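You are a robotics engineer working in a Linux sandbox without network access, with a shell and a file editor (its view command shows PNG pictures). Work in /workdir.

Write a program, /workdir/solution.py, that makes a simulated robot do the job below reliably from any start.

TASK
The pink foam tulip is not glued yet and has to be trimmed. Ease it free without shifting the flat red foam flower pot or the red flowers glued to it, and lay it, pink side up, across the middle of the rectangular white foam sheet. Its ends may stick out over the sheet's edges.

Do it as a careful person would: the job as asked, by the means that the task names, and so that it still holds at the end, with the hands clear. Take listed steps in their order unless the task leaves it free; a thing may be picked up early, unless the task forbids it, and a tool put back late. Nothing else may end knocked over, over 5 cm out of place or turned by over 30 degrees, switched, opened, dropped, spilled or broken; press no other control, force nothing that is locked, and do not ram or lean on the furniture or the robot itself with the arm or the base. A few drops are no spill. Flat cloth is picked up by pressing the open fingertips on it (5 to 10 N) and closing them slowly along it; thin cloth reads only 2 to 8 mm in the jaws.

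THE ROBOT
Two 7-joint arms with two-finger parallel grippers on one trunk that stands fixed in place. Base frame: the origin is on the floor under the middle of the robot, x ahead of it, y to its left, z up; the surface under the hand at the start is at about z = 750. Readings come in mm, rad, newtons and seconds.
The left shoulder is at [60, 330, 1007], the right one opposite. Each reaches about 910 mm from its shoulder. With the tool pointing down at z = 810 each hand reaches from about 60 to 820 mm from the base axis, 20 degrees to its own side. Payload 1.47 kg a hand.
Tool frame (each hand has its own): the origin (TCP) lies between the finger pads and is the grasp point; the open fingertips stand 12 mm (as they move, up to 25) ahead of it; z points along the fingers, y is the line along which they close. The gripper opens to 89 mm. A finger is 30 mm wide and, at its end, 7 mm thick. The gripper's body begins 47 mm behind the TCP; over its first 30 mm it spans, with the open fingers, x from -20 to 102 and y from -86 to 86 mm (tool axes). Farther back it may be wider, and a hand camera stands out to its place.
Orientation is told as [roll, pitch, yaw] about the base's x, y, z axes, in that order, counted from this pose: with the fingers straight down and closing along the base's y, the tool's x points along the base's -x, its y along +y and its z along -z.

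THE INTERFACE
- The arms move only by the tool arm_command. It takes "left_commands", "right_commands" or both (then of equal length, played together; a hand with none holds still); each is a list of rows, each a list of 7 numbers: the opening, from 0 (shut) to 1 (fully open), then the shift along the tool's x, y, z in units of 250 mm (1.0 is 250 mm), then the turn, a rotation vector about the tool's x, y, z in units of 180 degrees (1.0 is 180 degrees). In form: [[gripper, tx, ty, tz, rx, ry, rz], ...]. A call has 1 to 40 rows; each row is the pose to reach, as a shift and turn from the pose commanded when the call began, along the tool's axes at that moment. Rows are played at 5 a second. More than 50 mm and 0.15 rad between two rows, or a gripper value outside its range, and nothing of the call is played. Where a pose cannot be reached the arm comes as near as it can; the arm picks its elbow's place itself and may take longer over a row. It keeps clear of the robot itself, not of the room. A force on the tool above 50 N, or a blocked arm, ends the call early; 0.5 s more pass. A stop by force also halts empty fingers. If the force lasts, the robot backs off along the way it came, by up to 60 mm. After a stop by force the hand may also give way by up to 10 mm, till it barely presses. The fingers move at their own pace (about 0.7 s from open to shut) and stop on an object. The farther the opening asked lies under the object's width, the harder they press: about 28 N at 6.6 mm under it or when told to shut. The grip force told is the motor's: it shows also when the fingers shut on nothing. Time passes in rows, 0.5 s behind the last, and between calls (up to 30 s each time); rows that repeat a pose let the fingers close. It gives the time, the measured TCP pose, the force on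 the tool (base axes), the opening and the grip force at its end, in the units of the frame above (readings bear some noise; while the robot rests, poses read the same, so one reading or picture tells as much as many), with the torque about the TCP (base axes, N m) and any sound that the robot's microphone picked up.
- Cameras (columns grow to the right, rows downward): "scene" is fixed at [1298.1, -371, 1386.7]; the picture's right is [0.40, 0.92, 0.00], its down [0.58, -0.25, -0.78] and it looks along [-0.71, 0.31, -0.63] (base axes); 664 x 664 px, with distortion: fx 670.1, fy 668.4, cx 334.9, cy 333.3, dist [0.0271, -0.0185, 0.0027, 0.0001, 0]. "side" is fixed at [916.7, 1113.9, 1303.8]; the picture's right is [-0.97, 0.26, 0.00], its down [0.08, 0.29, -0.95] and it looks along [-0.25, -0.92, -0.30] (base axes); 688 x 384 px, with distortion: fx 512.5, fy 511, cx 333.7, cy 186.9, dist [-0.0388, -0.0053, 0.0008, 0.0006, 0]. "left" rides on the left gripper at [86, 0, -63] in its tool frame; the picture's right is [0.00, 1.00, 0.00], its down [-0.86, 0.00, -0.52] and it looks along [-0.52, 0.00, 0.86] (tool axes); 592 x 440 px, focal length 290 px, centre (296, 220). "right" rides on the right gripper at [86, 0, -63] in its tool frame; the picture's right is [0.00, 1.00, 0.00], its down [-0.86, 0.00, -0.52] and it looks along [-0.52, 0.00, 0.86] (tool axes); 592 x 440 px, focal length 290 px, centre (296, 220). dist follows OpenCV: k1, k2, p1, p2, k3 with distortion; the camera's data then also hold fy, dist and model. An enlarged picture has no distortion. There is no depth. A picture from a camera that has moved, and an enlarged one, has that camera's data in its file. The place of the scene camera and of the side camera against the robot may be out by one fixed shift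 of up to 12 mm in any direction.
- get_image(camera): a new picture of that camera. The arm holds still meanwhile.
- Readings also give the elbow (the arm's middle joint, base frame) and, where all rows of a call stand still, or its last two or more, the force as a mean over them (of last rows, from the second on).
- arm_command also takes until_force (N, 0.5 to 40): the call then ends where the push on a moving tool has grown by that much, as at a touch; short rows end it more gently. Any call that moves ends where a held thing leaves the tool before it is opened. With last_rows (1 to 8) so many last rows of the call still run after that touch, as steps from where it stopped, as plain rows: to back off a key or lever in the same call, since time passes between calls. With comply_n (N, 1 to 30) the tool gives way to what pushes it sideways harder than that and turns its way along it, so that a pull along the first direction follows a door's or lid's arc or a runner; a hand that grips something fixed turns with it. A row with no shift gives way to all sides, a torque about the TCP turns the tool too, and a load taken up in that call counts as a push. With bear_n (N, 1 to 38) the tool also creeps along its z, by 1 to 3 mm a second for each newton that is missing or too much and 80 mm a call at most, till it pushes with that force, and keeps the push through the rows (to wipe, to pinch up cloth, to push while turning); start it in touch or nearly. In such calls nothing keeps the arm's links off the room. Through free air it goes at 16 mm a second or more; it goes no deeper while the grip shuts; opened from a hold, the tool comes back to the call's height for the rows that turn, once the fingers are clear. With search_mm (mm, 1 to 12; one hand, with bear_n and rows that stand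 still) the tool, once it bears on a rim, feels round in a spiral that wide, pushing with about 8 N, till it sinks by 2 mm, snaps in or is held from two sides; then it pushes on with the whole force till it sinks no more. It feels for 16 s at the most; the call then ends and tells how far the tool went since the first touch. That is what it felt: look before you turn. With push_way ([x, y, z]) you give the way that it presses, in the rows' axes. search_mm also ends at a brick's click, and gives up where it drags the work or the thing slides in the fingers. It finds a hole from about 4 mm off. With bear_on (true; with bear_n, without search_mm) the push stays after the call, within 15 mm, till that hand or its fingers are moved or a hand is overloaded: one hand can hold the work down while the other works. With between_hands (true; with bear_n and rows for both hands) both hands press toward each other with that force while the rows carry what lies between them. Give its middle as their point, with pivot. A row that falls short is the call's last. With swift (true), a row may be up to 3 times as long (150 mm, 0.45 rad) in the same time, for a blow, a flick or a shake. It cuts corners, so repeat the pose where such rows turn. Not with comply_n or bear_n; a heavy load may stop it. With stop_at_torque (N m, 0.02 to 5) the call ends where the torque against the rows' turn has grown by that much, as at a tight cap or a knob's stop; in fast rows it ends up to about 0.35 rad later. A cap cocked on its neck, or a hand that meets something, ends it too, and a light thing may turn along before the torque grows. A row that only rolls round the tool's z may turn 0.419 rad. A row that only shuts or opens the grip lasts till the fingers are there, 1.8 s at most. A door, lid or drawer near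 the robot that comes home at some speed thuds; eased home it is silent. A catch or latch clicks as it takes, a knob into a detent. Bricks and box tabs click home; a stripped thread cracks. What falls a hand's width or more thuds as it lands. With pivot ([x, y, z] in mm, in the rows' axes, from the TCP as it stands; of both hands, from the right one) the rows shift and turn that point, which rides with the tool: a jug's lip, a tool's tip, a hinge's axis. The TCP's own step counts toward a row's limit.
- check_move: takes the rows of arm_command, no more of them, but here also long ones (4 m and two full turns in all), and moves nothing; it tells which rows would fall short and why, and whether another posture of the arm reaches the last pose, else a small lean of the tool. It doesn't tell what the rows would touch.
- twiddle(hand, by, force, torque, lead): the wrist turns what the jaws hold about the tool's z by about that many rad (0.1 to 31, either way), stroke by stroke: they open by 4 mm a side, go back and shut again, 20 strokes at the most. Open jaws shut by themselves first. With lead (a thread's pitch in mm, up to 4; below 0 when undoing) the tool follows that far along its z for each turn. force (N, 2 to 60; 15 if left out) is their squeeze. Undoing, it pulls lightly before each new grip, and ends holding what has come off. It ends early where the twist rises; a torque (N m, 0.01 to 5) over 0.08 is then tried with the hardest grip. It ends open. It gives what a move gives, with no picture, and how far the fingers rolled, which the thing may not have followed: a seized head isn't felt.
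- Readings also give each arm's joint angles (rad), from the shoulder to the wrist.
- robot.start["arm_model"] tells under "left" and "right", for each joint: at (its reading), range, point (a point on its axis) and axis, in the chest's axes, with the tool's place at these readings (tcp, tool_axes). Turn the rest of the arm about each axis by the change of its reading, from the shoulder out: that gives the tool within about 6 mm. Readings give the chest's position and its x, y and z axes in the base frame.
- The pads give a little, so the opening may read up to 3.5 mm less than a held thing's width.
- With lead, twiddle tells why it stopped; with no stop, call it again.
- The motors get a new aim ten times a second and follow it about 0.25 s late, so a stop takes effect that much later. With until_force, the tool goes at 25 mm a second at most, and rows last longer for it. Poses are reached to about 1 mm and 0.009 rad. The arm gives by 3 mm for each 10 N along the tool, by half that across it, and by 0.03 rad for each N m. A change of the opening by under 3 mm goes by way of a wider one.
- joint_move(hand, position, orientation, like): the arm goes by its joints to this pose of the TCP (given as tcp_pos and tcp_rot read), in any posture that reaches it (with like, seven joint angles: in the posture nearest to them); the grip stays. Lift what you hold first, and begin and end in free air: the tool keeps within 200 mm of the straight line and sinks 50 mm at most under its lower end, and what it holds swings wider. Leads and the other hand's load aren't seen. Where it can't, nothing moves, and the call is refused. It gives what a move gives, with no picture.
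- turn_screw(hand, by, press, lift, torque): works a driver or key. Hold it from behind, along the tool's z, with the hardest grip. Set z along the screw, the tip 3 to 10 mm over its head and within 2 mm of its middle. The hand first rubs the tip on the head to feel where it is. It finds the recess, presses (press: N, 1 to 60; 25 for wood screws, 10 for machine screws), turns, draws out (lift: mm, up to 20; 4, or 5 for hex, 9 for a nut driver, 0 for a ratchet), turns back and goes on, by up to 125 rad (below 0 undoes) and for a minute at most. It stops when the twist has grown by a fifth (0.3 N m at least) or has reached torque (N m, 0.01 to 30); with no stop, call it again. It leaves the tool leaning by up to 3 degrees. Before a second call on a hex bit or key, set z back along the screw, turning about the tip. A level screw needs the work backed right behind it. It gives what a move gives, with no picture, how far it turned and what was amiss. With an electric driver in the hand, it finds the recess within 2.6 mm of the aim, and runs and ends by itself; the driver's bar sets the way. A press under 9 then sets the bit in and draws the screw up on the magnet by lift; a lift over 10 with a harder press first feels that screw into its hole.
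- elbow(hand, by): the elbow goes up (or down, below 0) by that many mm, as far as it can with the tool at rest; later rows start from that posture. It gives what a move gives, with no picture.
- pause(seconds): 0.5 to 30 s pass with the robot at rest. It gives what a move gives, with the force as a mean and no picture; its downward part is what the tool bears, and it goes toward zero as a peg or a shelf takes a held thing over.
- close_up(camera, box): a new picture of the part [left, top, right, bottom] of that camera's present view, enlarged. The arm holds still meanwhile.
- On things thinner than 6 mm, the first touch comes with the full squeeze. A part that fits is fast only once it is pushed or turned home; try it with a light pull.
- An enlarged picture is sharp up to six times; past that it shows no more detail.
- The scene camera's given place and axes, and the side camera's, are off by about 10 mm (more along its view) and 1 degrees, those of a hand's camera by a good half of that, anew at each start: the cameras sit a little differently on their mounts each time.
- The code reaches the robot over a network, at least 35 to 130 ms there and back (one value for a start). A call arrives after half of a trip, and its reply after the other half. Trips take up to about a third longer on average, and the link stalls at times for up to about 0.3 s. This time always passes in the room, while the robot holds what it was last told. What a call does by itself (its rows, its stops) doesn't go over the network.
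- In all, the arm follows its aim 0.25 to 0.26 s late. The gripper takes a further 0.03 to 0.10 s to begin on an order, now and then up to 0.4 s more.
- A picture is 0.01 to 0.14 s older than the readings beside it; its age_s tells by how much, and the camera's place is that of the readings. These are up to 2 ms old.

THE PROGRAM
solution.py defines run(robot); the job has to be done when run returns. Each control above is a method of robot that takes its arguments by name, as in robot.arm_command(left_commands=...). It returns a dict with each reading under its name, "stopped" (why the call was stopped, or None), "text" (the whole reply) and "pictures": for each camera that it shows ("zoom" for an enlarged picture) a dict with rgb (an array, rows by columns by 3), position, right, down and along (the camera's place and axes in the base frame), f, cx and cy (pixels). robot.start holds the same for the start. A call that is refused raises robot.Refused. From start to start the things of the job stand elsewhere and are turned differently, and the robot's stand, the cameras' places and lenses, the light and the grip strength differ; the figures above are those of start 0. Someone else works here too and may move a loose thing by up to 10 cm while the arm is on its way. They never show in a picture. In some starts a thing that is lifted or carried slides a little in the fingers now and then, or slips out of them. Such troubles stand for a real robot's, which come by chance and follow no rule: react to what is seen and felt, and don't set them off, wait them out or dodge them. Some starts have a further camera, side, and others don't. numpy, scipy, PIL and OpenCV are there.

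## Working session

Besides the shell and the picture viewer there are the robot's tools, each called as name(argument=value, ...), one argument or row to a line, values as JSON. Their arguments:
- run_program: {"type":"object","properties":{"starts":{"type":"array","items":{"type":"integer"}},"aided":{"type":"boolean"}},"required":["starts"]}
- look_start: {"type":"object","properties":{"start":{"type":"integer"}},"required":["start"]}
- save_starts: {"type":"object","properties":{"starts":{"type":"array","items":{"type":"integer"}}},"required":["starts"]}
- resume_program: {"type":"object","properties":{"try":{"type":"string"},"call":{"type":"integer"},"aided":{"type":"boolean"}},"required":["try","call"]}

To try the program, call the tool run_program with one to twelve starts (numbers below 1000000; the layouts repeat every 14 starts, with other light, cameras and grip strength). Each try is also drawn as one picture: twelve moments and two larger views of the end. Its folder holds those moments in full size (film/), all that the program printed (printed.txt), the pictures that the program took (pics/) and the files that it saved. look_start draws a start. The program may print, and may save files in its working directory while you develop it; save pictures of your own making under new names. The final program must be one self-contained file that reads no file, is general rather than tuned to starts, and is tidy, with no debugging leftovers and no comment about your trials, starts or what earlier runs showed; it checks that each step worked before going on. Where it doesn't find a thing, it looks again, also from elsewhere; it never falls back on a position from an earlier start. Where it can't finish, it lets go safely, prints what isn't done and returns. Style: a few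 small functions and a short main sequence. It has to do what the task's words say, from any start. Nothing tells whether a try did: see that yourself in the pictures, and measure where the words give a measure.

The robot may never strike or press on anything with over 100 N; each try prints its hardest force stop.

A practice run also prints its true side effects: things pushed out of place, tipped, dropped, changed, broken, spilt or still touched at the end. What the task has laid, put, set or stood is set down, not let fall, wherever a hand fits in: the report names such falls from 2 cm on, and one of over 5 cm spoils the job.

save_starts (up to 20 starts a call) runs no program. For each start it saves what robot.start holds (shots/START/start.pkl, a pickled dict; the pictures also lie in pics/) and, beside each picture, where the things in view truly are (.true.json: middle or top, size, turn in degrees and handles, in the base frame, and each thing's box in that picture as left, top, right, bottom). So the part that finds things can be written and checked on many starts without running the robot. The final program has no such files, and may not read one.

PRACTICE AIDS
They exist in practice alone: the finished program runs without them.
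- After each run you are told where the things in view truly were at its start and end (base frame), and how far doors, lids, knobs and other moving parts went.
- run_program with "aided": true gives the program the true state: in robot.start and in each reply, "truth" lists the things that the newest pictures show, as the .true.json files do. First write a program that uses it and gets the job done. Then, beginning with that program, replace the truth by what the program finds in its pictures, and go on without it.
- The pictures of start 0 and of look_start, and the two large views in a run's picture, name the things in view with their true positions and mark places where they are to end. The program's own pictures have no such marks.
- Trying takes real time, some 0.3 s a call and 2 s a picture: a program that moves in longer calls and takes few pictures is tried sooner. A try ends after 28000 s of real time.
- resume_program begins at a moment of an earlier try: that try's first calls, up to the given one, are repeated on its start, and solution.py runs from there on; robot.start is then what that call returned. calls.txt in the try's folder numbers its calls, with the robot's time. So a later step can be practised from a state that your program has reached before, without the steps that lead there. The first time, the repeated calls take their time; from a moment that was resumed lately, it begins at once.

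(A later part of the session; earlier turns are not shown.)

```bash
cd /workdir && cat -n dev/main.py
```

```text
     1	"""Draw the pink foam tulip out of its flat pot and lay it across the middle of the white sheet.
     2	
     3	The stem's end lies in the pot as in a pocket, and the pot slides at the least drag. So one hand holds the
     4	head very lightly, raises it just off the red flowers and draws the stem out lengthwise before it lifts.
     5	The other hand lends its camera for laying it down. Units: mm, rad and N in the base frame.
     6	"""
     7	import cv2
     8	import numpy as np
     9	from scipy.spatial.transform import Rotation
    10	
    11	TABLE_Z = 750.0
    12	SHEET_LENGTH, SHEET_WIDTH, SHEET_Z = 252.0, 192.0, TABLE_Z + 12.0
    13	HEAD_AREA, HEAD_WIDTH, HEAD_THICKNESS = 4500.0, 63.0, 14.0
    14	TO_BALANCE, TO_MIDDLE, TO_END = 80.0, 130.0, 305.0  # along the tulip, from the centre of its head
    15	DRAW = 90.0  # frees the stem from the pot with room to spare
    16	BITE = 11.0  # how far the fingertips reach down the sides of the head
    17	CARRY_TILT = 0.1  # holds the stem's end up, clear of what lies under it
    18	FULL_OPENING, CLEAR_OPENING = 89.0, 82.0
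    19	CAMERA_PLACE, CAMERA_TILT = np.array([86.0, 0.0, -63.0]), 0.544
    20	UP = np.array([0.0, 0.0, 1.0])
    21	
    22	
    23	class Setback(Exception):
    24	    """A step did not work."""
    25	
    26	
    27	def require(condition, trouble):
    28	    if not condition:
    29	        raise Setback(trouble)
    30	
    31	
    32	def toward(angle):
    33	    return np.array([np.cos(angle), np.sin(angle), 0.0])
    34	
    35	
    36	def gap(a, b):
    37	    return np.linalg.norm((a - b)[:2])
    38	
    39	
    40	def tool_angles(heading, pitch):
    41	    """Roll, pitch and yaw with the camera's side of the hand toward heading and raised by pitch."""
    42	    return [0.0, float(pitch), float(heading % (2 * np.pi) - np.pi)]
    43	
    44	
    45	def tool_axes(angles):
    46	    return Rotation.from_euler("xyz", angles).as_matrix() @ np.diag([-1.0, 1.0, -1.0])
    47	
    48	
    49	def tip_length(opening):
    50	    """How far the fingertips stand ahead of the TCP: their links swing forward as they close."""
    51	    return np.sqrt(55.0 ** 2 - (opening / 2 - 9.0) ** 2) - 30.0
    52	
    53	
    54	class Hand:
    55	    def __init__(self, robot, side):
    56	        self.robot, self.side = robot, side
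    57	        self.outward = np.pi / 2 if side == "left" else -np.pi / 2
    58	        self.shoulder = np.array(robot.start["arm_model"][side]["point"][0])
    59	        self.opening = FULL_OPENING
    60	        self.read(robot.start)
    61	
    62	    def read(self, reply):
    63	        self.pos = np.array(reply[f"{self.side}_tcp_pos"], float)
    64	        self.axes = tool_axes(reply[f"{self.side}_tcp_rot"])
    65	        self.width, self.squeeze = reply[f"{self.side}_grip_width"], reply[f"{self.side}_grasp_force"]
    66	        self.joints = list(reply[f"{self.side}_joint angles"])
    67	        return reply["stopped"]
    68	
    69	    def rows(self, pos, angles, step):
    70	        shift = self.axes.T @ (pos - self.pos)
    71	        turn = Rotation.from_matrix(self.axes.T @ tool_axes(angles)).as_rotvec() if angles else np.zeros(3)
    72	        count = int(np.clip(np.ceil(max(np.linalg.norm(shift) / step, np.linalg.norm(turn) / 0.12)), 1, 40))
    73	        whole = np.r_[shift / 250, turn / np.pi]
    74	        rows = [[float(self.opening / FULL_OPENING), *(whole * (k + 1) / count).tolist()] for k in range(count)]
    75	        return {f"{self.side}_commands": rows}
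    76	
    77	    def move(self, pos, angles=None, step=20.0, **guard):
    78	        """Goes straight, step mm a row. Returns why it was stopped, or None."""
    79	        return self.read(self.robot.arm_command(**self.rows(pos, angles, step), **guard))
    80	
    81	    def jaws(self, opening):
    82	        self.opening = opening
    83	        self.move(self.pos)
    84	
    85	    def holds(self):
    86	        return self.squeeze > 1.0 and abs(self.width - HEAD_WIDTH) < 8
    87	
    88	    def travel(self, pos, angles):
    89	        """Goes through free air: straight if the arm can, else by its joints."""
    90	        if "fall short" in self.robot.check_move(**self.rows(pos, angles, 35))["text"]:
    91	            self.read(self.robot.joint_move(hand=self.side, position=pos.tolist(), orientation=angles,
    92	                                            like=self.joints[:6] + [0.0]))
    93	        else:
    94	            self.move(pos, angles, 35)
    95	        require(np.linalg.norm(self.pos - pos) < 10, f"the {self.side} hand did not get where it was sent")
    96	
    97	    def stand_aside(self):
    98	        self.travel(np.array([340.0, 0.0, TABLE_Z + 330]) + 520 * toward(self.outward), tool_angles(-self.outward, 0.5))
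    99	
   100	    def look(self, point, heading, height, back=0.0):
   101	        """A picture of point from height above it and back short of it along heading."""
   102	        angles = tool_angles(heading, CAMERA_TILT + np.arctan2(back, height) / 2)
   103	        self.travel(point + height * UP - back * toward(heading) - tool_axes(angles) @ CAMERA_PLACE, angles)
   104	        return picture(self.robot, self.side)
   105	
   106	    def bearing(self, point):
   107	        return np.arctan2(point[1] - self.shoulder[1], point[0] - self.shoulder[0])
   108	
   109	
   110	# Seeing
   111	
   112	def picture(robot, camera):
   113	    return robot.get_image(camera=camera)["pictures"][camera]
   114	
   115	
   116	def plan_view(pic, centre, half, res):
   117	    """The picture redrawn on the level plane through centre: columns x, rows y, NaN where it shows nothing."""
   118	    ticks = np.arange(-half, half + res / 2, res)
   119	    rays = np.dstack([*np.meshgrid(ticks, ticks), np.zeros((len(ticks),) * 2)]) + centre - pic["position"]
   120	    depth = np.maximum(rays @ pic["along"], 1.0)
   121	    x, y = rays @ pic["right"] / depth, rays @ pic["down"] / depth
   122	    k1, k2 = pic.get("dist", (0, 0))[:2]
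   123	    r2 = np.minimum(x * x + y * y, 1.0)
   124	    bend = 1 + k1 * r2 + k2 * r2 * r2
   125	    u, v = pic["cx"] + pic["f"] * x * bend, pic["cy"] + pic.get("fy", pic["f"]) * y * bend
   126	    return cv2.remap(np.float32(pic["rgb"]), np.float32(u), np.float32(v), cv2.INTER_LINEAR, borderValue=(np.nan,) * 3)
   127	
   128	
   129	def is_pink(r, g, b):
   130	    return (r > 45) & (g < 0.64 * r) & (b > 0.44 * r) & (b < 0.9 * r) & (b - g > 0.07 * (r - g))
   131	
   132	
   133	def is_red(r, g, b):
   134	    return (r > 45) & (g < 0.45 * r) & (b < 0.45 * r)
   135	
   136	
   137	def patches(pic, centre, half, colour):
   138	    """The solid patches of a colour within half of centre, each as points x + iy."""
   139	    res = half / 300
   140	    view = cv2.blur(np.nan_to_num(plan_view(pic, centre, half, res)), (3, 3))
   141	    disc = cv2.getStructuringElement(cv2.MORPH_ELLIPSE, (int(5 / res) | 1,) * 2)
   142	    mask = cv2.morphologyEx(np.uint8(colour(*cv2.split(view))), cv2.MORPH_OPEN, disc)
   143	    for outline in cv2.findContours(mask, cv2.RETR_EXTERNAL, cv2.CHAIN_APPROX_SIMPLE)[0]:
   144	        rows, cols = np.nonzero(cv2.drawContours(np.zeros_like(mask), [outline], 0, 1, -1))
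   145	        yield len(rows) * res * res, centre[0] - half + cols * res + 1j * (centre[1] - half + rows * res)
   146	
   147	
   148	def find_head(pic, near, half):
   149	    """The pink head's centre on near's level, the heading of its stem and its area there; or None."""
   150	    area, points = min(patches(pic, near, half, is_pink), key=lambda p: abs(np.log(p[0] / HEAD_AREA)), default=(0, 0))
   151	    if not 0.45 < area / HEAD_AREA < 2.0:
   152	        return None
   153	    centre = points.mean()
   154	    heading = np.angle(np.mean((points - centre) ** 2)) / 2
   155	    local = (points - centre) * np.exp(-1j * heading)
   156	    if np.mean(local.real * local.imag ** 2) > 0:  # the head narrows toward its stem
   157	        heading -= np.copysign(np.pi, heading)
   158	    return np.array([centre.real, centre.imag, near[2]]), heading, area
   159	
   160	
   161	def find_pot(robot, near):
   162	    """The centre of the largest red patch round near, as the fixed camera sees it."""
   163	    area, points = max(patches(picture(robot, "scene"), near, 220, is_red), key=lambda p: p[0], default=(0, 0))
   164	    require(area > 2 * HEAD_AREA, "the pot is not in view")
   165	    return np.array([points.real.mean(), points.imag.mean(), near[2]])
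   166	
   167	
   168	def find_sheet(pic, near, half):
   169	    """The centre and the heading of a rectangle of the sheet's size that is whiter than all round it; or None."""
   170	    res, near = half / 150, np.array([near[0], near[1], SHEET_Z])
   171	    white = np.log(plan_view(pic, near, half, res).min(axis=2) + 15)
   172	    gy, gx = np.nan_to_num(np.gradient(cv2.GaussianBlur(white, (0, 0), 4 / res), res))
   173	    norm = np.hypot(np.hypot(gx, gy), 0.03)
   174	    # Summed over a rectangle, this gives the length of its outline along which the inside is the whiter side.
   175	    inflow = -(np.gradient(gx / norm, axis=1) + np.gradient(gy / norm, axis=0)) * res
   176	    ticks = np.arange(-int(170 / res), int(170 / res) + 1) * res
   177	    best, found = 0.63 * 2 * (SHEET_LENGTH + SHEET_WIDTH), None
   178	    for heading in np.radians(np.arange(0, 180, 2)):
   179	        local = (ticks + 1j * ticks[:, None]) * np.exp(-1j * heading)
   180	        inside = np.minimum(SHEET_LENGTH / 2 - abs(local.real), SHEET_WIDTH / 2 - abs(local.imag))
   181	        outline = cv2.filter2D(inflow, -1, np.clip(inside / res + 0.5, 0, 1), borderType=cv2.BORDER_CONSTANT)
   182	        _, length, _, (col, row) = cv2.minMaxLoc(outline)
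   183	        if length > best:
   184	            best, found = length, (near + [col * res - half, row * res - half, 0], heading)
   185	    return found
   186	
   187	
   188	def overviews(robot, hand):
   189	    """Pictures of the table: by the fixed cameras, then from several places above it."""
   190	    for camera in ("scene", "side"):
   191	        if camera in robot.start["pictures"]:
   192	            yield picture(robot, camera)
   193	    for x, out in ((420, 100), (620, 100), (400, -120), (560, -80), (480, 330)):
   194	        point = np.array([x, 0.0, TABLE_Z]) + out * toward(hand.outward)
   195	        yield hand.look(point, hand.bearing(point), 420)
   196	
   197	
   198	def search(robot, hand, finder, name):
   199	    for pic in overviews(robot, hand):
   200	        found = finder(pic, np.array([550.0, 0.0, TABLE_Z + 50]), 600)
   201	        if found:
   202	            return found
   203	    raise Setback(f"the {name} was not found")
   204	
   205	
   206	def measure_head(hand, rough):
   207	    """The head's centre and heading from straight above. Two views a quarter turn apart cancel the camera's offset."""
   208	    centre, bearing, seen = rough, hand.bearing(rough), []
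   209	    for turn, height in ((np.pi / 4, 280), (np.pi / 4, 200), (-np.pi / 4, 200)):
   210	        pic = hand.look(centre, bearing + turn, height)
   211	        found = find_head(pic, centre, 0.8 * height)
   212	        require(found, "the tulip is not where it was seen")
   213	        flat, heading, area = found
   214	        centre = pic["position"] + (flat - pic["position"]) * np.sqrt(HEAD_AREA / area)
   215	        seen.append(centre)
   216	    require(gap(seen[1], seen[2]) < 30, "the tulip moved while it was measured")
   217	    return (seen[1] + seen[2]) / 2 + np.cross(UP, seen[1] - seen[2]) / 2, heading
   218	
   219	
   220	# Handling
   221	
   222	def feel_top(hand, point, heading):
   223	    """The height of the surface near point, by a light touch of the shut fingers."""
   224	    hand.jaws(0.0)
   225	    hand.travel(point + (tip_length(0) + 35) * UP, tool_angles(heading, 0))
   226	    touched = any(hand.move(hand.pos - 22 * UP, step=0.8, until_force=2.5) for _ in range(3))
   227	    top = hand.pos[2] - tip_length(0)
   228	    hand.move(hand.pos + 20 * UP, step=4)
   229	    require(touched, "the fingers did not meet the tulip")
   230	    return top
   231	
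   232	
   233	def grip_head(hand, head, heading):
   234	    """Takes the head by its sides, so lightly that the stem cannot press on anything."""
   235	    top = feel_top(hand, head, heading)
   236	    hand.jaws(CLEAR_OPENING)
   237	    beside = np.array([head[0], head[1], top - BITE + tip_length(CLEAR_OPENING)])
   238	    blocked = hand.move(beside, tool_angles(heading, 0), step=2, until_force=3)
   239	    require(hand.pos[2] - beside[2] < BITE / 2, "the fingers found no room beside the head")
   240	    hand.move(hand.pos + (tip_length(HEAD_WIDTH) - tip_length(CLEAR_OPENING) + 1.5 * bool(blocked)) * UP, step=3)
   241	    hand.jaws(HEAD_WIDTH + 3)
   242	    hand.jaws(HEAD_WIDTH - 3)
   243	    require(hand.holds(), "the fingers closed on nothing")
   244	    hand.jaws(hand.width - 1.0)
   245	
   246	
   247	def carry(hand, pos, angles=None, step=15.0):
   248	    stopped = hand.move(pos, angles, step)
   249	    require(hand.holds(), "the tulip slipped out of the fingers")
   250	    require(not stopped and np.linalg.norm(hand.pos - pos) < 10, f"the hand was held up: {stopped}")
   251	
   252	
   253	def draw_out(robot, hand, heading, distance):
   254	    """Raises the head about the stem's end, which only just leaves its bed, and draws while the pot stays still."""
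   255	    near = hand.pos + (TO_END + DRAW - distance) * toward(heading)
   256	    pot = find_pot(robot, near)
   257	    origin = hand.pos
   258	    for drawn in np.linspace(0, distance, 2 + int(distance / 20)):
   259	        rise = 4 + drawn / 12
   260	        carry(hand, origin + rise * UP - drawn * toward(heading), tool_angles(heading, (1.5 - rise) / TO_END), step=3)
   261	        require(gap(find_pot(robot, near), pot) < 3, "the pot began to follow the tulip")
   262	
   263	
   264	def bring_over(hand, heading, sheet, lay):
   265	    """Lifts the tulip, backs it off the flowers till it is abreast of the sheet, and turns it there to lay."""
   266	    hand.jaws(HEAD_WIDTH - 12)
   267	    carry(hand, np.array([*hand.pos[:2], max(hand.pos[2] + 12, TABLE_Z + 90)]), tool_angles(heading, CARRY_TILT), 5)
   268	    pivot = hand.pos + TO_BALANCE * toward(heading)
   269	    pivot[0] = sheet[0]
   270	    turn = (lay - heading + np.pi) % (2 * np.pi) - np.pi
   271	    for angle in heading + np.linspace(0, turn, 2 + int(abs(turn) / 0.7)):
   272	        carry(hand, pivot - TO_BALANCE * toward(angle), tool_angles(angle, CARRY_TILT))
   273	
   274	
   275	def lay_heading(hand, sheet_heading):
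   276	    """Along the table with the stem away from the hand's side, and as square to the sheet as that allows."""
   277	    return -hand.outward + np.clip((sheet_heading + np.pi / 4) % (np.pi / 2) - np.pi / 4, -0.45, 0.45)
   278	
   279	
   280	def view_sheet(watcher, sheet):
   281	    """The sheet's present centre and heading by the free hand's camera, and the picture."""
   282	    for height, back in ((360, 130), (460, 200)):
   283	        pic = watcher.look(sheet, -watcher.outward, height, back)
   284	        found = find_sheet(pic, sheet, 330)
   285	        if found:
   286	            return (*found, pic)
   287	    raise Setback("the sheet is not where it was seen")
   288	
   289	
   290	def lay_down(hand, watcher, sheet, sheet_heading):
   291	    """Centres the tulip over the sheet, following the sheet if that is moved, and lowers it onto it."""
   292	    lying = (HEAD_THICKNESS - BITE + tip_length(HEAD_WIDTH)) * UP
   293	    for _ in range(5):
   294	        lay, aimed_at = lay_heading(hand, sheet_heading), sheet
   295	        goal = sheet - TO_MIDDLE * toward(lay) + lying
   296	        carry(hand, goal + 40 * UP, tool_angles(lay, CARRY_TILT))
   297	        sheet, sheet_heading, _ = view_sheet(watcher, sheet)
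   298	        if gap(sheet, aimed_at) < 5:
   299	            carry(hand, goal + 12 * UP, tool_angles(lay, 0), step=6)
   300	            hand.move(goal, step=1.5, until_force=3)
   301	            return sheet
   302	    raise Setback("the sheet does not stay in one place")
   303	
   304	
   305	def let_go(hand):
   306	    """Opens gently, after lowering what is still held till it rests, and rises clear."""
   307	    if hand.holds():
   308	        hand.jaws(hand.width + 4)
   309	    hand.jaws(CLEAR_OPENING)
   310	    hand.move(np.array([*hand.pos[:2], max(hand.pos[2], TABLE_Z + 190)]))
   311	    hand.jaws(FULL_OPENING)
   312	
   313	
   314	def check_laid(watcher, sheet):
   315	    sheet, _, pic = view_sheet(watcher, sheet)
   316	    found = find_head(pic, sheet + HEAD_THICKNESS * UP, 300)
   317	    require(found, "the tulip's pink side does not show on the sheet")
   318	    off = gap(found[0] + TO_MIDDLE * toward(found[1]), sheet)
   319	    require(off < 20, f"the tulip lies {off:.0f} mm off the sheet's middle")
   320	    return off
   321	
   322	
   323	def run(robot):
   324	    left, right = Hand(robot, "left"), Hand(robot, "right")
   325	    hand, watcher, potted_at = right, left, None
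   326	    for _ in range(6):
   327	        try:
   328	            watcher.stand_aside()
   329	            head = search(robot, hand, find_head, "pink tulip")[0]
   330	            if potted_at is None and gap(head, watcher.shoulder) + 60 < gap(head, hand.shoulder):
   331	                hand, watcher = watcher, hand
   332	                watcher.stand_aside()
   333	            sheet, sheet_heading = search(robot, hand, find_sheet, "white sheet")
   334	            head, heading = measure_head(hand, head)
   335	            grip_head(hand, head, heading)
   336	            potted_at = head if potted_at is None else potted_at
   337	            if gap(head, potted_at) < DRAW:
   338	                draw_out(robot, hand, heading, DRAW - gap(head, potted_at))
   339	            bring_over(hand, heading, sheet, lay_heading(hand, sheet_heading))
   340	            sheet = lay_down(hand, watcher, sheet, sheet_heading)
   341	            let_go(hand)
   342	            hand.move(hand.pos + 120 * toward(hand.outward) + 40 * UP)
   343	            print(f"Done: the tulip lies pink side up, {check_laid(watcher, sheet):.0f} mm from the sheet's middle.")
   344	            return
   345	        except (Setback, robot.Refused) as trouble:
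   346	            print(f"Setback: {trouble}.")
   347	            let_go(hand)
   348	    print("Not done: the tulip does not lie across the middle of the sheet.")
```

```bash
cd /workdir && cat dev/wrap.py dev/summ.py; ls runs; cat runs/009_start11/printed.txt | head -40
```

```text
# ---- practice-only logging ----
_run = run
def run(robot):
    import sys, builtins
    LOG = open('log.txt', 'w')
    def log(*a): print(*a, file=LOG, flush=True)
    def tr(r):
        o = ''
        for n in ('foam tulip', 'foam flower pot', 'small foam sheet'):
            t = next((t for t in r.get('truth') or [] if t['name'] == n), None)
            if t: o += f" |{n[-3:]} {' '.join(str(int(v)) for v in t['centre'])} y{t['yaw']:.0f} t{t['tilt']}"
        return o
    class W:
        start = robot.start; Refused = robot.Refused; n = 0
        def __getattr__(s, name):
            def call(**kw):
                f = sys._getframe(1); st = []
                while f and f.f_code.co_name != 'run': st.append(f.f_code.co_name); f = f.f_back
                W.n += 1
                r = getattr(robot, name)(**kw)
                if name in ('arm_command', 'joint_move'):
                    h = kw.get('hand') or ('left' if 'left_commands' in kw else 'right')
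                    log(W.n, f"{r['time_s']:.0f}s", '>'.join(st[::-1][:2]), 'JM' if name == 'joint_move' else '', h[0].upper(), *r[h+'_tcp_pos'], '/', *r[h+'_tcp_rot'], 'w', r[h+'_grip_width'], r[h+'_grasp_force'], 'Fz', r[h+'_wrist_force'][2], tr(r), ('STOP ' + r['stopped'][:90]) if r['stopped'] else '')
                elif name == 'check_move' and 'short' in r['text']: log(W.n, 'check', r['text'][:200])
                return r
            return call
    def logged(name):
        f = globals()[name]
        def g(*a, **k):
            r = f(*a, **k)
            def fmt(v):
                if isinstance(v, (tuple, list)): return ' '.join(fmt(x) for x in v)
                if isinstance(v, dict): return ''
                return str(np.round(v, 2)) if v is not None else 'None'
            log('   =', name, fmt(r)); return r
        globals()[name] = g
    for n in ('find_head', 'find_sheet', 'find_pot', 'measure_head', 'feel_top', 'check_laid', 'feel_slope', 'held_offset'):
        if n in globals(): logged(n)
    globals()['print'] = lambda *a, **k: (builtins.print(*a, **k), None if k else builtins.print('PRINT', *a, file=LOG, flush=True))
    _run(W())
import sys,re,glob,numpy as np
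for d in sorted(glob.glob(f'runs/{sys.argv[1]}_start*'),key=lambda d:int(d.split('start')[1])):
    L=open(d+'/log.txt').read()
    g=lambda n:np.array([[float(x) for x in m] for m in re.findall(r'\|'+n+r' (\S+) (\S+) (\S+) y(\S+) t(\S+)',L)])
    T,P,S=g('lip'),g('pot'),g('eet')
    o=d.split('_')[1]
    if len(T) and len(P) and len(S):
        o+=f' end-sheet {(T[-1,:3]-S[-1,:3]).astype(int)} tilt {T[-1,4]:.0f} maxtilt {T[:,4].max():.0f} pot {(P[-1,:4]-P[0,:4]).astype(int)} sheet {(S[-1,[0,1,3]]-S[0,[0,1,3]]).astype(int)}'
        m=re.search(r'measure_head \[(.*?)\]',L)
        if m: o+=f' headerr {np.round(np.array(m.group(1).split(),float)-T[0,:3]-[-131,4,7]).astype(int)}'
    print(o,'JM',L.count(' JM '),[l[6:90] for l in L.splitlines() if l.startswith('PRINT')] if 'Setback' in L or 'Done' not in L else re.search(r'up, (\d+ mm)',L).group(1))
002_start0
003_start0
004_start0
005_start0
005_start12
005_start13
006_start0
007_start0
007_start12
007_start13
007_start2
007_start5
007_start7
008_start12
008_start13
008_start8
009_start1
009_start10
009_start11
009_start14
009_start16
009_start19
009_start20
009_start3
009_start4
009_start6
009_start7
009_start9
Setback: the hand was held up: None.
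Setback: the tulip slipped out of the fingers.
Setback: the hand was held up: None.
Setback: the hand was held up: None.
Setback: the hand was held up: None.
Setback: the hand was held up: None.
Not done: the tulip does not lie across the middle of the sheet.
```

```bash
cd /workdir && head -110 runs/009_start11/log.txt | cut -c1-220
```

```text
2 4s stand_aside>travel  L 338.3 520.7 1080.5 / 0.0 0.499 1.565 w 88.7 0.0 Fz -0.7  |lip 771 -45 807 y90 t0 |pot 961 -83 801 y90 t0 |eet 340 212 756 y-15 t0 
   = find_head [625.79 -36.36 800.  ] -0.19 5224.0
   = find_sheet [338. 220. 762.] 1.29
6 8s g>measure_head  R 614.4 -75.6 981.1 / -0.002 0.548 -1.878 w 88.8 0.1 Fz 0.5  |lip 771 -45 807 y90 t0 |pot 961 -83 801 y90 t0 |eet 340 212 756 y-15 t0 
   = find_head [646.16 -42.44 800.  ] -0.1 5038.23
9 10s g>measure_head  R 635.2 -84.9 916.3 / 0.002 0.539 -1.878 w 88.8 0.1 Fz 0.7  |lip 771 -45 807 y90 t0 |pot 961 -83 801 y90 t0 |eet 340 212 756 y-15 t0 
   = find_head [645.3  -42.48 815.32] -0.12 4440.46
12 15s g>measure_head  R 604.3 -26.3 915.8 / -0.002 0.541 2.836 w 88.8 0.1 Fz -1.2  |lip 771 -45 807 y90 t0 |pot 961 -83 801 y90 t0 |eet 340 212 756 y-15 t0 
   = find_head [642.44 -42.88 813.99] -0.11 4478.86
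   = measure_head [643.65 -41.25 813.76] -0.11
14 16s grip_head>g  R 604.2 -26.4 915.6 / -0.002 0.541 2.836 w 0.1 18.3 Fz -0.5  |lip 771 -45 807 y90 t0 |pot 961 -83 801 y90 t0 |eet 340 212 756 y-15 t0 
16 18s grip_head>g  R 642.8 -42.6 873.7 / -0.002 0.003 3.023 w 0.1 17.8 Fz 0.2  |lip 771 -45 807 y90 t0 |pot 961 -83 801 y90 t0 |eet 340 212 756 y-15 t0 
17 24s grip_head>g  R 642.2 -41.2 851.8 / -0.002 0.005 3.021 w 0.1 17.9 Fz 0.0  |lip 771 -45 807 y90 t0 |pot 961 -83 801 y90 t0 |eet 340 212 756 y-15 t0 
18 29s grip_head>g  R 643.3 -41.5 838.4 / -0.002 0.005 3.021 w 0.1 15.7 Fz 0.1  |lip 771 -44 807 y90 t0 |pot 961 -83 801 y90 t0 |eet 340 212 756 y-15 t0 STOP stopped in row 21 (right hand): the force on the tool changed 
19 31s grip_head>g  R 642.1 -41.7 857.7 / -0.002 0.005 3.021 w 0.1 18.0 Fz 0.5  |lip 771 -44 807 y90 t0 |pot 961 -83 801 y90 t0 |eet 340 212 756 y-15 t0 
   = feel_top 814.14
20 32s grip_head>jaws  R 642.3 -41.6 857.5 / -0.002 0.005 3.021 w 82.2 0.0 Fz -0.2  |lip 771 -44 807 y90 t0 |pot 961 -83 801 y90 t0 |eet 340 212 756 y-15 t0 
21 37s grip_head>move  R 643.1 -41.0 818.9 / 0.0 -0.003 3.03 w 82.2 0.0 Fz 0.4  |lip 771 -44 807 y90 t0 |pot 961 -83 801 y90 t0 |eet 340 212 756 y-15 t0 
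22 38s grip_head>move  R 642.7 -40.6 824.0 / 0.0 -0.003 3.03 w 82.2 0.0 Fz 0.0  |lip 771 -44 807 y90 t0 |pot 961 -83 801 y90 t0 |eet 340 212 756 y-15 t0 
23 39s grip_head>jaws  R 642.8 -40.6 824.3 / 0.0 -0.003 3.03 w 66.3 0.0 Fz 0.1  |lip 771 -44 807 y90 t0 |pot 961 -83 801 y90 t0 |eet 340 212 756 y-15 t0 
24 40s grip_head>jaws  R 642.8 -40.6 824.4 / 0.0 -0.003 3.03 w 63.2 5.4 Fz 0.2  |lip 771 -45 807 y90 t0 |pot 961 -83 801 y90 t0 |eet 340 212 756 y-15 t0 
25 41s grip_head>jaws  R 642.9 -40.6 824.2 / 0.0 -0.003 3.03 w 63.6 2.9 Fz 2.2  |lip 771 -45 807 y90 t0 |pot 961 -83 801 y90 t0 |eet 340 212 756 y-15 t0 
   = find_pot [956.7  -75.49 824.2 ]
27 42s draw_out>carry  R 642.6 -42.1 827.0 / 0.0 -0.003 3.03 w 63.6 3.2 Fz -0.3  |lip 770 -46 810 y90 t0 |pot 961 -83 801 y90 t0 |eet 340 212 756 y-15 t0 
   = find_pot [956.58 -75.48 824.2 ]
29 45s draw_out>carry  R 626.5 -38.0 830.6 / 0.002 -0.021 3.03 w 63.6 2.6 Fz 0.4  |lip 754 -42 811 y90 t1 |pot 961 -83 801 y90 t0 |eet 340 212 756 y-15 t0 
   = find_pot [956.58 -75.49 824.2 ]
31 47s draw_out>carry  R 606.3 -37.5 831.1 / 0.001 -0.013 3.03 w 63.6 2.9 Fz 0.0  |lip 734 -41 812 y90 t1 |pot 961 -83 801 y90 t0 |eet 340 212 756 y-15 t0 
   = find_pot [956.58 -75.49 824.2 ]
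33 49s draw_out>carry  R 589.6 -34.9 833.0 / 0.001 -0.021 3.021 w 63.6 2.5 Fz 0.2  |lip 716 -41 809 y89 t1 |pot 961 -83 801 y90 t0 |eet 340 212 756 y-15 t0 
   = find_pot [956.58 -75.49 824.2 ]
35 51s draw_out>carry  R 571.1 -31.4 834.0 / 0.003 -0.03 3.03 w 63.6 2.1 Fz 0.8  |lip 698 -36 810 y90 t1 |pot 961 -83 801 y90 t0 |eet 340 212 756 y-15 t0 
   = find_pot [956.56 -75.51 824.2 ]
37 53s draw_out>carry  R 553.9 -30.3 836.7 / -0.005 -0.031 3.03 w 63.6 2.5 Fz 0.0  |lip 681 -35 812 y90 t1 |pot 961 -83 801 y90 t0 |eet 340 212 756 y-15 t0 
   = find_pot [956.57 -75.52 824.2 ]
39 54s bring_over>jaws  R 554.0 -30.4 836.7 / -0.005 -0.031 3.03 w 62.3 18.4 Fz -0.2  |lip 681 -35 812 y90 t1 |pot 961 -83 801 y90 t0 |eet 340 212 756 y-15 t0 
40 55s bring_over>carry  R 553.7 -29.5 848.9 / 0.0 0.093 3.03 w 62.3 18.3 Fz -0.9  |lip 683 -35 840 y90 t6 |pot 961 -83 801 y90 t0 |eet 340 212 756 y-15 t0 
41 60s bring_over>carry  R 258.1 -30.2 847.6 / 0.001 0.099 3.028 w 62.3 18.6 Fz -0.2  |lip 387 -36 839 y90 t7 |pot 961 -83 801 y90 t0 |eet 340 212 756 y-15 t0 
42 61s bring_over>carry  R 262.7 -65.2 849.0 / 0.002 0.101 -2.787 w 62.3 18.0 Fz -0.3  |lip 380 -12 841 y116 t7 |pot 961 -83 801 y90 t0 |eet 340 212 756 y-15 t0 
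43 63s bring_over>carry  R 283.7 -97.5 848.7 / -0.002 0.103 -2.32 w 62.3 18.0 Fz 0.1  |lip 365 3 841 y143 t7 |pot 961 -83 801 y90 t0 |eet 340 212 756 y-15 t0 
44 64s bring_over>carry  R 317.1 -114.5 847.9 / 0.007 0.096 -1.855 w 62.3 18.0 Fz -0.4  |lip 345 11 839 y170 t6 |pot 961 -83 801 y90 t0 |eet 340 212 756 y-15 t0 
45 68s lay_down>carry  R 299.7 94.8 824.1 / -0.005 0.103 -1.848 w 62.3 18.5 Fz -0.2  |lip 326 221 816 y170 t7 |pot 961 -83 801 y90 t0 |eet 340 212 756 y-15 t0 
47 70s lay_down>view_sheet  L 338.3 371.9 1019.5 / 0.002 0.717 1.572 w 88.7 0.0 Fz 0.9  |lip 326 221 816 y170 t7 |pot 961 -83 801 y90 t0 |eet 340 212 756 y-15 t0 
   = find_sheet [340.2 213.4 762. ] 1.29
49 71s lay_down>carry  R 304.3 88.3 825.8 / 0.004 0.099 -1.848 w 62.3 18.4 Fz -0.8  |lip 331 215 817 y170 t7 |pot 961 -83 801 y90 t0 |eet 340 212 756 y-15 t0 
51 72s lay_down>view_sheet  L 339.2 367.5 1017.7 / 0.002 0.717 1.572 w 88.7 0.2 Fz 0.0  |lip 331 215 818 y170 t7 |pot 961 -83 801 y90 t0 |eet 340 212 756 y-15 t0 
   = find_sheet [340.2 213.4 762. ] 1.29
53 74s lay_down>carry  R 305.1 88.6 820.6 / 0.004 0.084 -1.848 w 62.3 18.0 Fz 0.0  |lip 332 215 810 y170 t6 |pot 961 -83 801 y90 t0 |eet 340 212 756 y-15 t0 
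PRINT Setback: the hand was held up: None.
54 75s let_go>jaws  R 305.0 88.5 820.6 / 0.004 0.084 -1.848 w 67.1 0.1 Fz 0.7  |lip 328 216 769 y169 t0 |pot 961 -83 801 y90 t0 |eet 340 212 756 y-15 t0 
55 76s let_go>jaws  R 305.0 88.5 820.6 / 0.004 0.082 -1.848 w 81.7 0.1 Fz 0.5  |lip 328 216 769 y169 t0 |pot 961 -83 801 y90 t0 |eet 340 212 756 y-15 t0 
56 77s let_go>move  R 305.0 88.5 820.6 / 0.004 0.082 -1.848 w 81.7 0.0 Fz -0.2  |lip 328 216 769 y169 t0 |pot 961 -83 801 y90 t0 |eet 340 212 756 y-15 t0 
57 78s let_go>jaws  R 305.0 88.5 820.6 / 0.004 0.082 -1.848 w 89.1 0.0 Fz 0.3  |lip 328 216 769 y169 t0 |pot 961 -83 801 y90 t0 |eet 340 212 756 y-15 t0 
59 80s stand_aside>travel  L 340.5 521.4 1079.8 / -0.005 0.501 1.571 w 88.7 0.1 Fz -0.6  |lip 328 216 769 y169 t0 |pot 961 -83 801 y90 t0 |eet 340 212 756 y-15 t0 
   = find_head [350.26  96.88 800.  ] -1.31 4532.0
   = find_sheet [338. 220. 762.] 1.29
63 82s g>measure_head  R 357.5 55.4 980.5 / -0.003 0.545 -1.384 w 89.1 0.1 Fz -0.6  |lip 328 216 769 y169 t0 |pot 961 -83 801 y90 t0 |eet 340 212 756 y-15 t0 
   = find_head [308.38  91.19 800.  ] 1.26 3876.37
66 84s g>measure_head  R 313.2 48.9 879.0 / -0.005 0.545 -1.388 w 89.1 0.1 Fz 0.2  |lip 328 216 769 y169 t0 |pot 961 -83 801 y90 t0 |eet 340 212 756 y-15 t0 
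   = find_head [303.54  89.77 778.39] 1.26 4362.52
69 88s g>measure_head  R 264.0 84.6 879.6 / 0.003 0.548 -2.95 w 89.1 0.0 Fz -0.1  |lip 328 216 769 y169 t0 |pot 961 -83 801 y90 t0 |eet 340 212 756 y-15 t0 
   = find_head [300.9   88.52 775.28] 1.27 4491.38
   = measure_head [301.56  90.46 775.19] 1.27
71 89s grip_head>g  R 264.1 85.1 879.8 / 0.007 0.548 -2.948 w 0.0 16.8 Fz -0.1  |lip 328 216 769 y169 t0 |pot 961 -83 801 y90 t0 |eet 340 212 756 y-15 t0 
73 92s grip_head>g  R 299.9 90.6 832.5 / -0.002 0.002 -1.869 w 0.0 17.0 Fz 0.2  |lip 328 216 769 y169 t0 |pot 961 -83 801 y90 t0 |eet 340 212 756 y-15 t0 
74 98s grip_head>g  R 300.7 89.6 811.7 / -0.002 0.002 -1.869 w 0.0 17.5 Fz -0.9  |lip 328 216 769 y169 t0 |pot 961 -83 801 y90 t0 |eet 340 212 756 y-15 t0 
75 102s grip_head>g  R 300.2 89.0 800.1 / -0.002 0.002 -1.869 w 0.0 16.0 Fz 0.1  |lip 328 215 769 y169 t0 |pot 961 -83 801 y90 t0 |eet 340 212 756 y-15 t0 STOP stopped in row 17 (right hand): the force on the tool change
76 104s grip_head>g  R 300.1 88.7 819.3 / -0.002 0.002 -1.869 w 0.0 16.4 Fz -0.1  |lip 328 215 769 y169 t0 |pot 961 -83 801 y90 t0 |eet 340 212 756 y-15 t0 
   = feel_top 775.84
77 106s grip_head>jaws  R 300.3 89.1 819.4 / -0.002 0.002 -1.869 w 82.0 0.2 Fz -0.4  |lip 328 215 769 y169 t0 |pot 961 -83 801 y90 t0 |eet 340 212 756 y-15 t0 
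78 110s grip_head>move  R 302.0 90.4 780.3 / -0.002 0.002 -1.869 w 82.0 0.1 Fz 0.3  |lip 328 215 769 y169 t0 |pot 961 -83 801 y90 t0 |eet 340 212 756 y-15 t0 
79 111s grip_head>move  R 302.7 90.6 786.6 / -0.002 0.002 -1.869 w 82.0 0.0 Fz -0.4  |lip 328 215 769 y169 t0 |pot 961 -83 801 y90 t0 |eet 340 212 756 y-15 t0 
80 112s grip_head>jaws  R 302.6 90.6 786.5 / -0.002 0.002 -1.869 w 66.3 0.0 Fz 0.4  |lip 328 215 769 y170 t0 |pot 961 -83 801 y90 t0 |eet 340 212 756 y-15 t0 
81 114s grip_head>jaws  R 302.6 90.6 786.6 / -0.002 0.002 -1.869 w 63.2 6.5 Fz 0.3  |lip 328 215 769 y170 t0 |pot 961 -83 801 y90 t0 |eet 340 212 756 y-15 t0 
82 115s grip_head>jaws  R 302.6 90.6 786.5 / -0.002 0.002 -1.869 w 63.5 3.5 Fz 0.3  |lip 328 215 769 y170 t0 |pot 961 -83 801 y90 t0 |eet 340 212 756 y-15 t0 
83 116s bring_over>jaws  R 302.6 90.6 786.7 / -0.002 0.002 -1.869 w 62.5 18.5 Fz 0.0  |lip 329 215 769 y170 t0 |pot 961 -83 801 y90 t0 |eet 340 213 756 y-15 t0 
84 118s bring_over>carry  R 301.0 90.5 839.1 / -0.002 0.098 -1.871 w 62.5 18.2 Fz -0.2  |lip 327 216 834 y170 t6 |pot 961 -83 801 y90 t0 |eet 340 212 756 y-15 t0 
85 119s bring_over>carry  R 314.5 90.6 839.4 / 0.004 0.098 -1.871 w 62.0 0.0 Fz 0.4  |lip 344 218 771 y169 t3 |pot 961 -83 801 y90 t0 |eet 340 212 756 y-15 t0 
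PRINT Setback: the tulip slipped out of the fingers.
86 120s let_go>jaws  R 314.0 90.3 839.3 / 0.005 0.1 -1.871 w 82.3 0.1 Fz 0.3  |lip 344 218 769 y169 t0 |pot 961 -83 801 y90 t0 |eet 340 212 756 y-15 t0 
87 122s let_go>move  R 316.8 89.5 941.2 / 0.005 0.1 -1.871 w 82.3 0.1 Fz -0.1  |lip 344 218 769 y169 t0 |pot 961 -83 801 y90 t0 |eet 340 212 756 y-15 t0 
88 123s let_go>jaws  R 316.9 89.6 941.2 / 0.005 0.1 -1.871 w 88.7 0.0 Fz -0.5  |lip 344 218 769 y169 t0 |pot 961 -83 801 y90 t0 |eet 340 212 756 y-15 t0 
90 124s stand_aside>travel  L 339.3 520.3 1079.4 / -0.007 0.501 1.571 w 88.7 0.1 Fz -0.6  |lip 344 218 769 y169 t0 |pot 961 -83 801 y90 t0 |eet 340 212 756 y-15 t0 
   = find_head [360.05  96.91 800.  ] 0.82 5768.0
   = find_sheet [338. 220. 762.] 1.29
94 127s g>measure_head  R 366.0 57.1 981.6 / -0.002 0.546 -1.404 w 88.7 0.2 Fz 0.6  |lip 344 218 769 y169 t0 |pot 961 -83 801 y90 t0 |eet 340 212 756 y-15 t0 
   = find_head [323.05  92.96 800.  ] 1.26 3863.55
97 128s g>measure_head  R 328.7 51.7 877.5 / -0.004 0.546 -1.393 w 88.7 0.1 Fz 0.1  |lip 344 218 769 y169 t0 |pot 961 -83 801 y90 t0 |eet 340 212 756 y-15 t0 
   = find_head [318.91  92.08 777.86] 1.26 4373.62
100 132s g>measure_head  R 276.0 85.4 875.5 / 0.001 0.55 -2.976 w 88.7 0.1 Fz 1.0  |lip 344 218 769 y169 t0 |pot 961 -83 801 y90 t0 |eet 340 212 756 y-15 t0 
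   = find_head [316.3   90.18 775.03] 1.28 4487.96
   = measure_head [316.63  92.42 774.9 ] 1.28
102 134s grip_head>g  R 276.0 85.8 874.5 / 0.001 0.55 -2.974 w 0.0 17.0 Fz -0.2  |lip 344 218 769 y169 t0 |pot 961 -83 801 y90 t0 |eet 340 212 756 y-15 t0 
104 136s grip_head>g  R 315.0 92.6 836.4 / -0.003 -0.007 -1.866 w 0.0 16.9 Fz -0.5  |lip 344 218 769 y169 t0 |pot 961 -83 801 y90 t0 |eet 340 212 756 y-15 t0 
105 143s grip_head>g  R 317.0 92.4 814.1 / -0.002 -0.005 -1.867 w 0.0 17.9 Fz 0.2  |lip 344 218 769 y169 t0 |pot 961 -83 801 y90 t0 |eet 340 212 756 y-15 t0 
106 148s grip_head>g  R 317.3 92.9 800.2 / -0.002 -0.005 -1.867 w 0.0 16.2 Fz 1.6  |lip 344 218 769 y169 t0 |pot 961 -83 801 y90 t0 |eet 340 213 756 y-15 t0 STOP stopped in row 22 (right hand): the force on the tool chan
107 149s grip_head>g  R 317.7 92.9 820.5 / -0.002 -0.005 -1.867 w 0.0 16.9 Fz 0.1  |lip 344 218 769 y169 t0 |pot 961 -83 801 y90 t0 |eet 340 213 756 y-15 t0 
   = feel_top 775.94
108 151s grip_head>jaws  R 317.6 93.0 820.3 / -0.002 -0.005 -1.867 w 81.9 0.1 Fz 0.8  |lip 344 218 769 y169 t0 |pot 961 -83 801 y90 t0 |eet 340 213 756 y-15 t0 
109 155s grip_head>move  R 316.4 92.0 778.6 / 0.004 0.003 -1.867 w 81.9 0.1 Fz -0.1  |lip 344 218 769 y169 t0 |pot 961 -83 801 y90 t0 |eet 340 213 756 y-15 t0 
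110 156s grip_head>move  R 317.1 90.8 784.5 / 0.004 0.005 -1.869 w 81.9 0.0 Fz 0.7  |lip 344 218 769 y169 t0 |pot 961 -83 801 y90 t0 |eet 340 213 756 y-15 t0 
111 157s grip_head>jaws  R 316.8 91.1 784.6 / 0.004 0.005 -1.867 w 66.3 0.1 Fz -0.6  |lip 344 218 769 y169 t0 |pot 961 -83 801 y90 t0 |eet 340 213 756 y-15 t0 
112 158s grip_head>jaws  R 316.8 91.1 784.7 / 0.004 0.005 -1.867 w 63.3 7.2 Fz 1.3  |lip 344 218 769 y170 t0 |pot 961 -83 801 y90 t0 |eet 340 213 756 y-15 t0 
113 160s grip_head>jaws  R 316.8 91.1 784.3 / 0.004 0.003 -1.867 w 63.7 3.0 Fz -0.2  |lip 344 218 773 y170 t2 |pot 961 -83 801 y90 t0 |eet 340 213 756 y-15 t0 
114 161s bring_over>jaws  R 316.8 91.1 784.6 / 0.004 0.003 -1.867 w 62.6 18.2 Fz 1.1  |lip 344 218 773 y170 t2 |pot 961 -83 801 y90 t0 |eet 340 213 756 y-15 t0 
115 164s bring_over>carry  R 317.0 92.6 840.4 / -0.005 0.098 -1.862 w 62.6 18.5 Fz 0.4  |lip 344 220 841 y170 t7 |pot 961 -83 801 y90 t0 |eet 340 213 756 y-15 t0 
116 165s bring_over>carry  R 314.1 92.6 841.3 / 0.004 0.099 -1.871 w 62.6 18.5 Fz -0.1  |lip 342 220 842 y169 t7 |pot 961 -83 801 y90 t0 |eet 340 213 756 y-15 t0 
117 165s bring_over>carry  R 316.5 91.6 840.0 / -0.004 0.102 -1.847 w 62.6 17.7 Fz 1.5  |lip 341 219 841 y171 t7 |pot 961 -83 801 y90 t0 |eet 340 213 756 y-15 t0 
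118 166s lay_down>carry  R 301.2 95.7 825.4 / -0.004 0.102 -1.847 w 62.6 18.1 Fz -0.5  |lip 326 223 826 y171 t7 |pot 961 -83 801 y90 t0 |eet 340 213 756 y-15 t0 
120 168s lay_down>view_sheet  L 337.4 374.1 1014.8 / 0.005 0.717 1.573 w 88.7 0.2 Fz 0.3  |lip 327 223 826 y171 t7 |pot 961 -83 801 y90 t0 |eet 340 213 756 y-15 t0 
```

```bash
cd /workdir && ls runs/009_start11 runs/009_start11/film; sed -n 44,60p runs/009_start11/calls.txt | cut -c1-600
```

```text
runs/009_start11:
calls.txt
film
film.png
log.txt
pics
printed.txt
solution.py

runs/009_start11/film:
00_0s.png
01_16s.png
02_45s.png
03_53s.png
04_80s.png
05_98s.png
06_132s.png
07_168s.png
08_189s.png
09_232s.png
10_287s.png
11_340s.png
44 64.3 s arm_command
45 67.9 s arm_command
46 68.0 s check_move
47 69.7 s arm_command
48 69.8 s get_image
49 71.3 s arm_command
50 71.4 s check_move
51 72.2 s arm_command
52 72.3 s get_image
53 73.8 s arm_command
54 75.1 s arm_command
55 76.3 s arm_command
56 77.1 s arm_command
57 78.1 s arm_command
58 78.2 s check_move
59 79.8 s arm_command
60 80.0 s get_image
```

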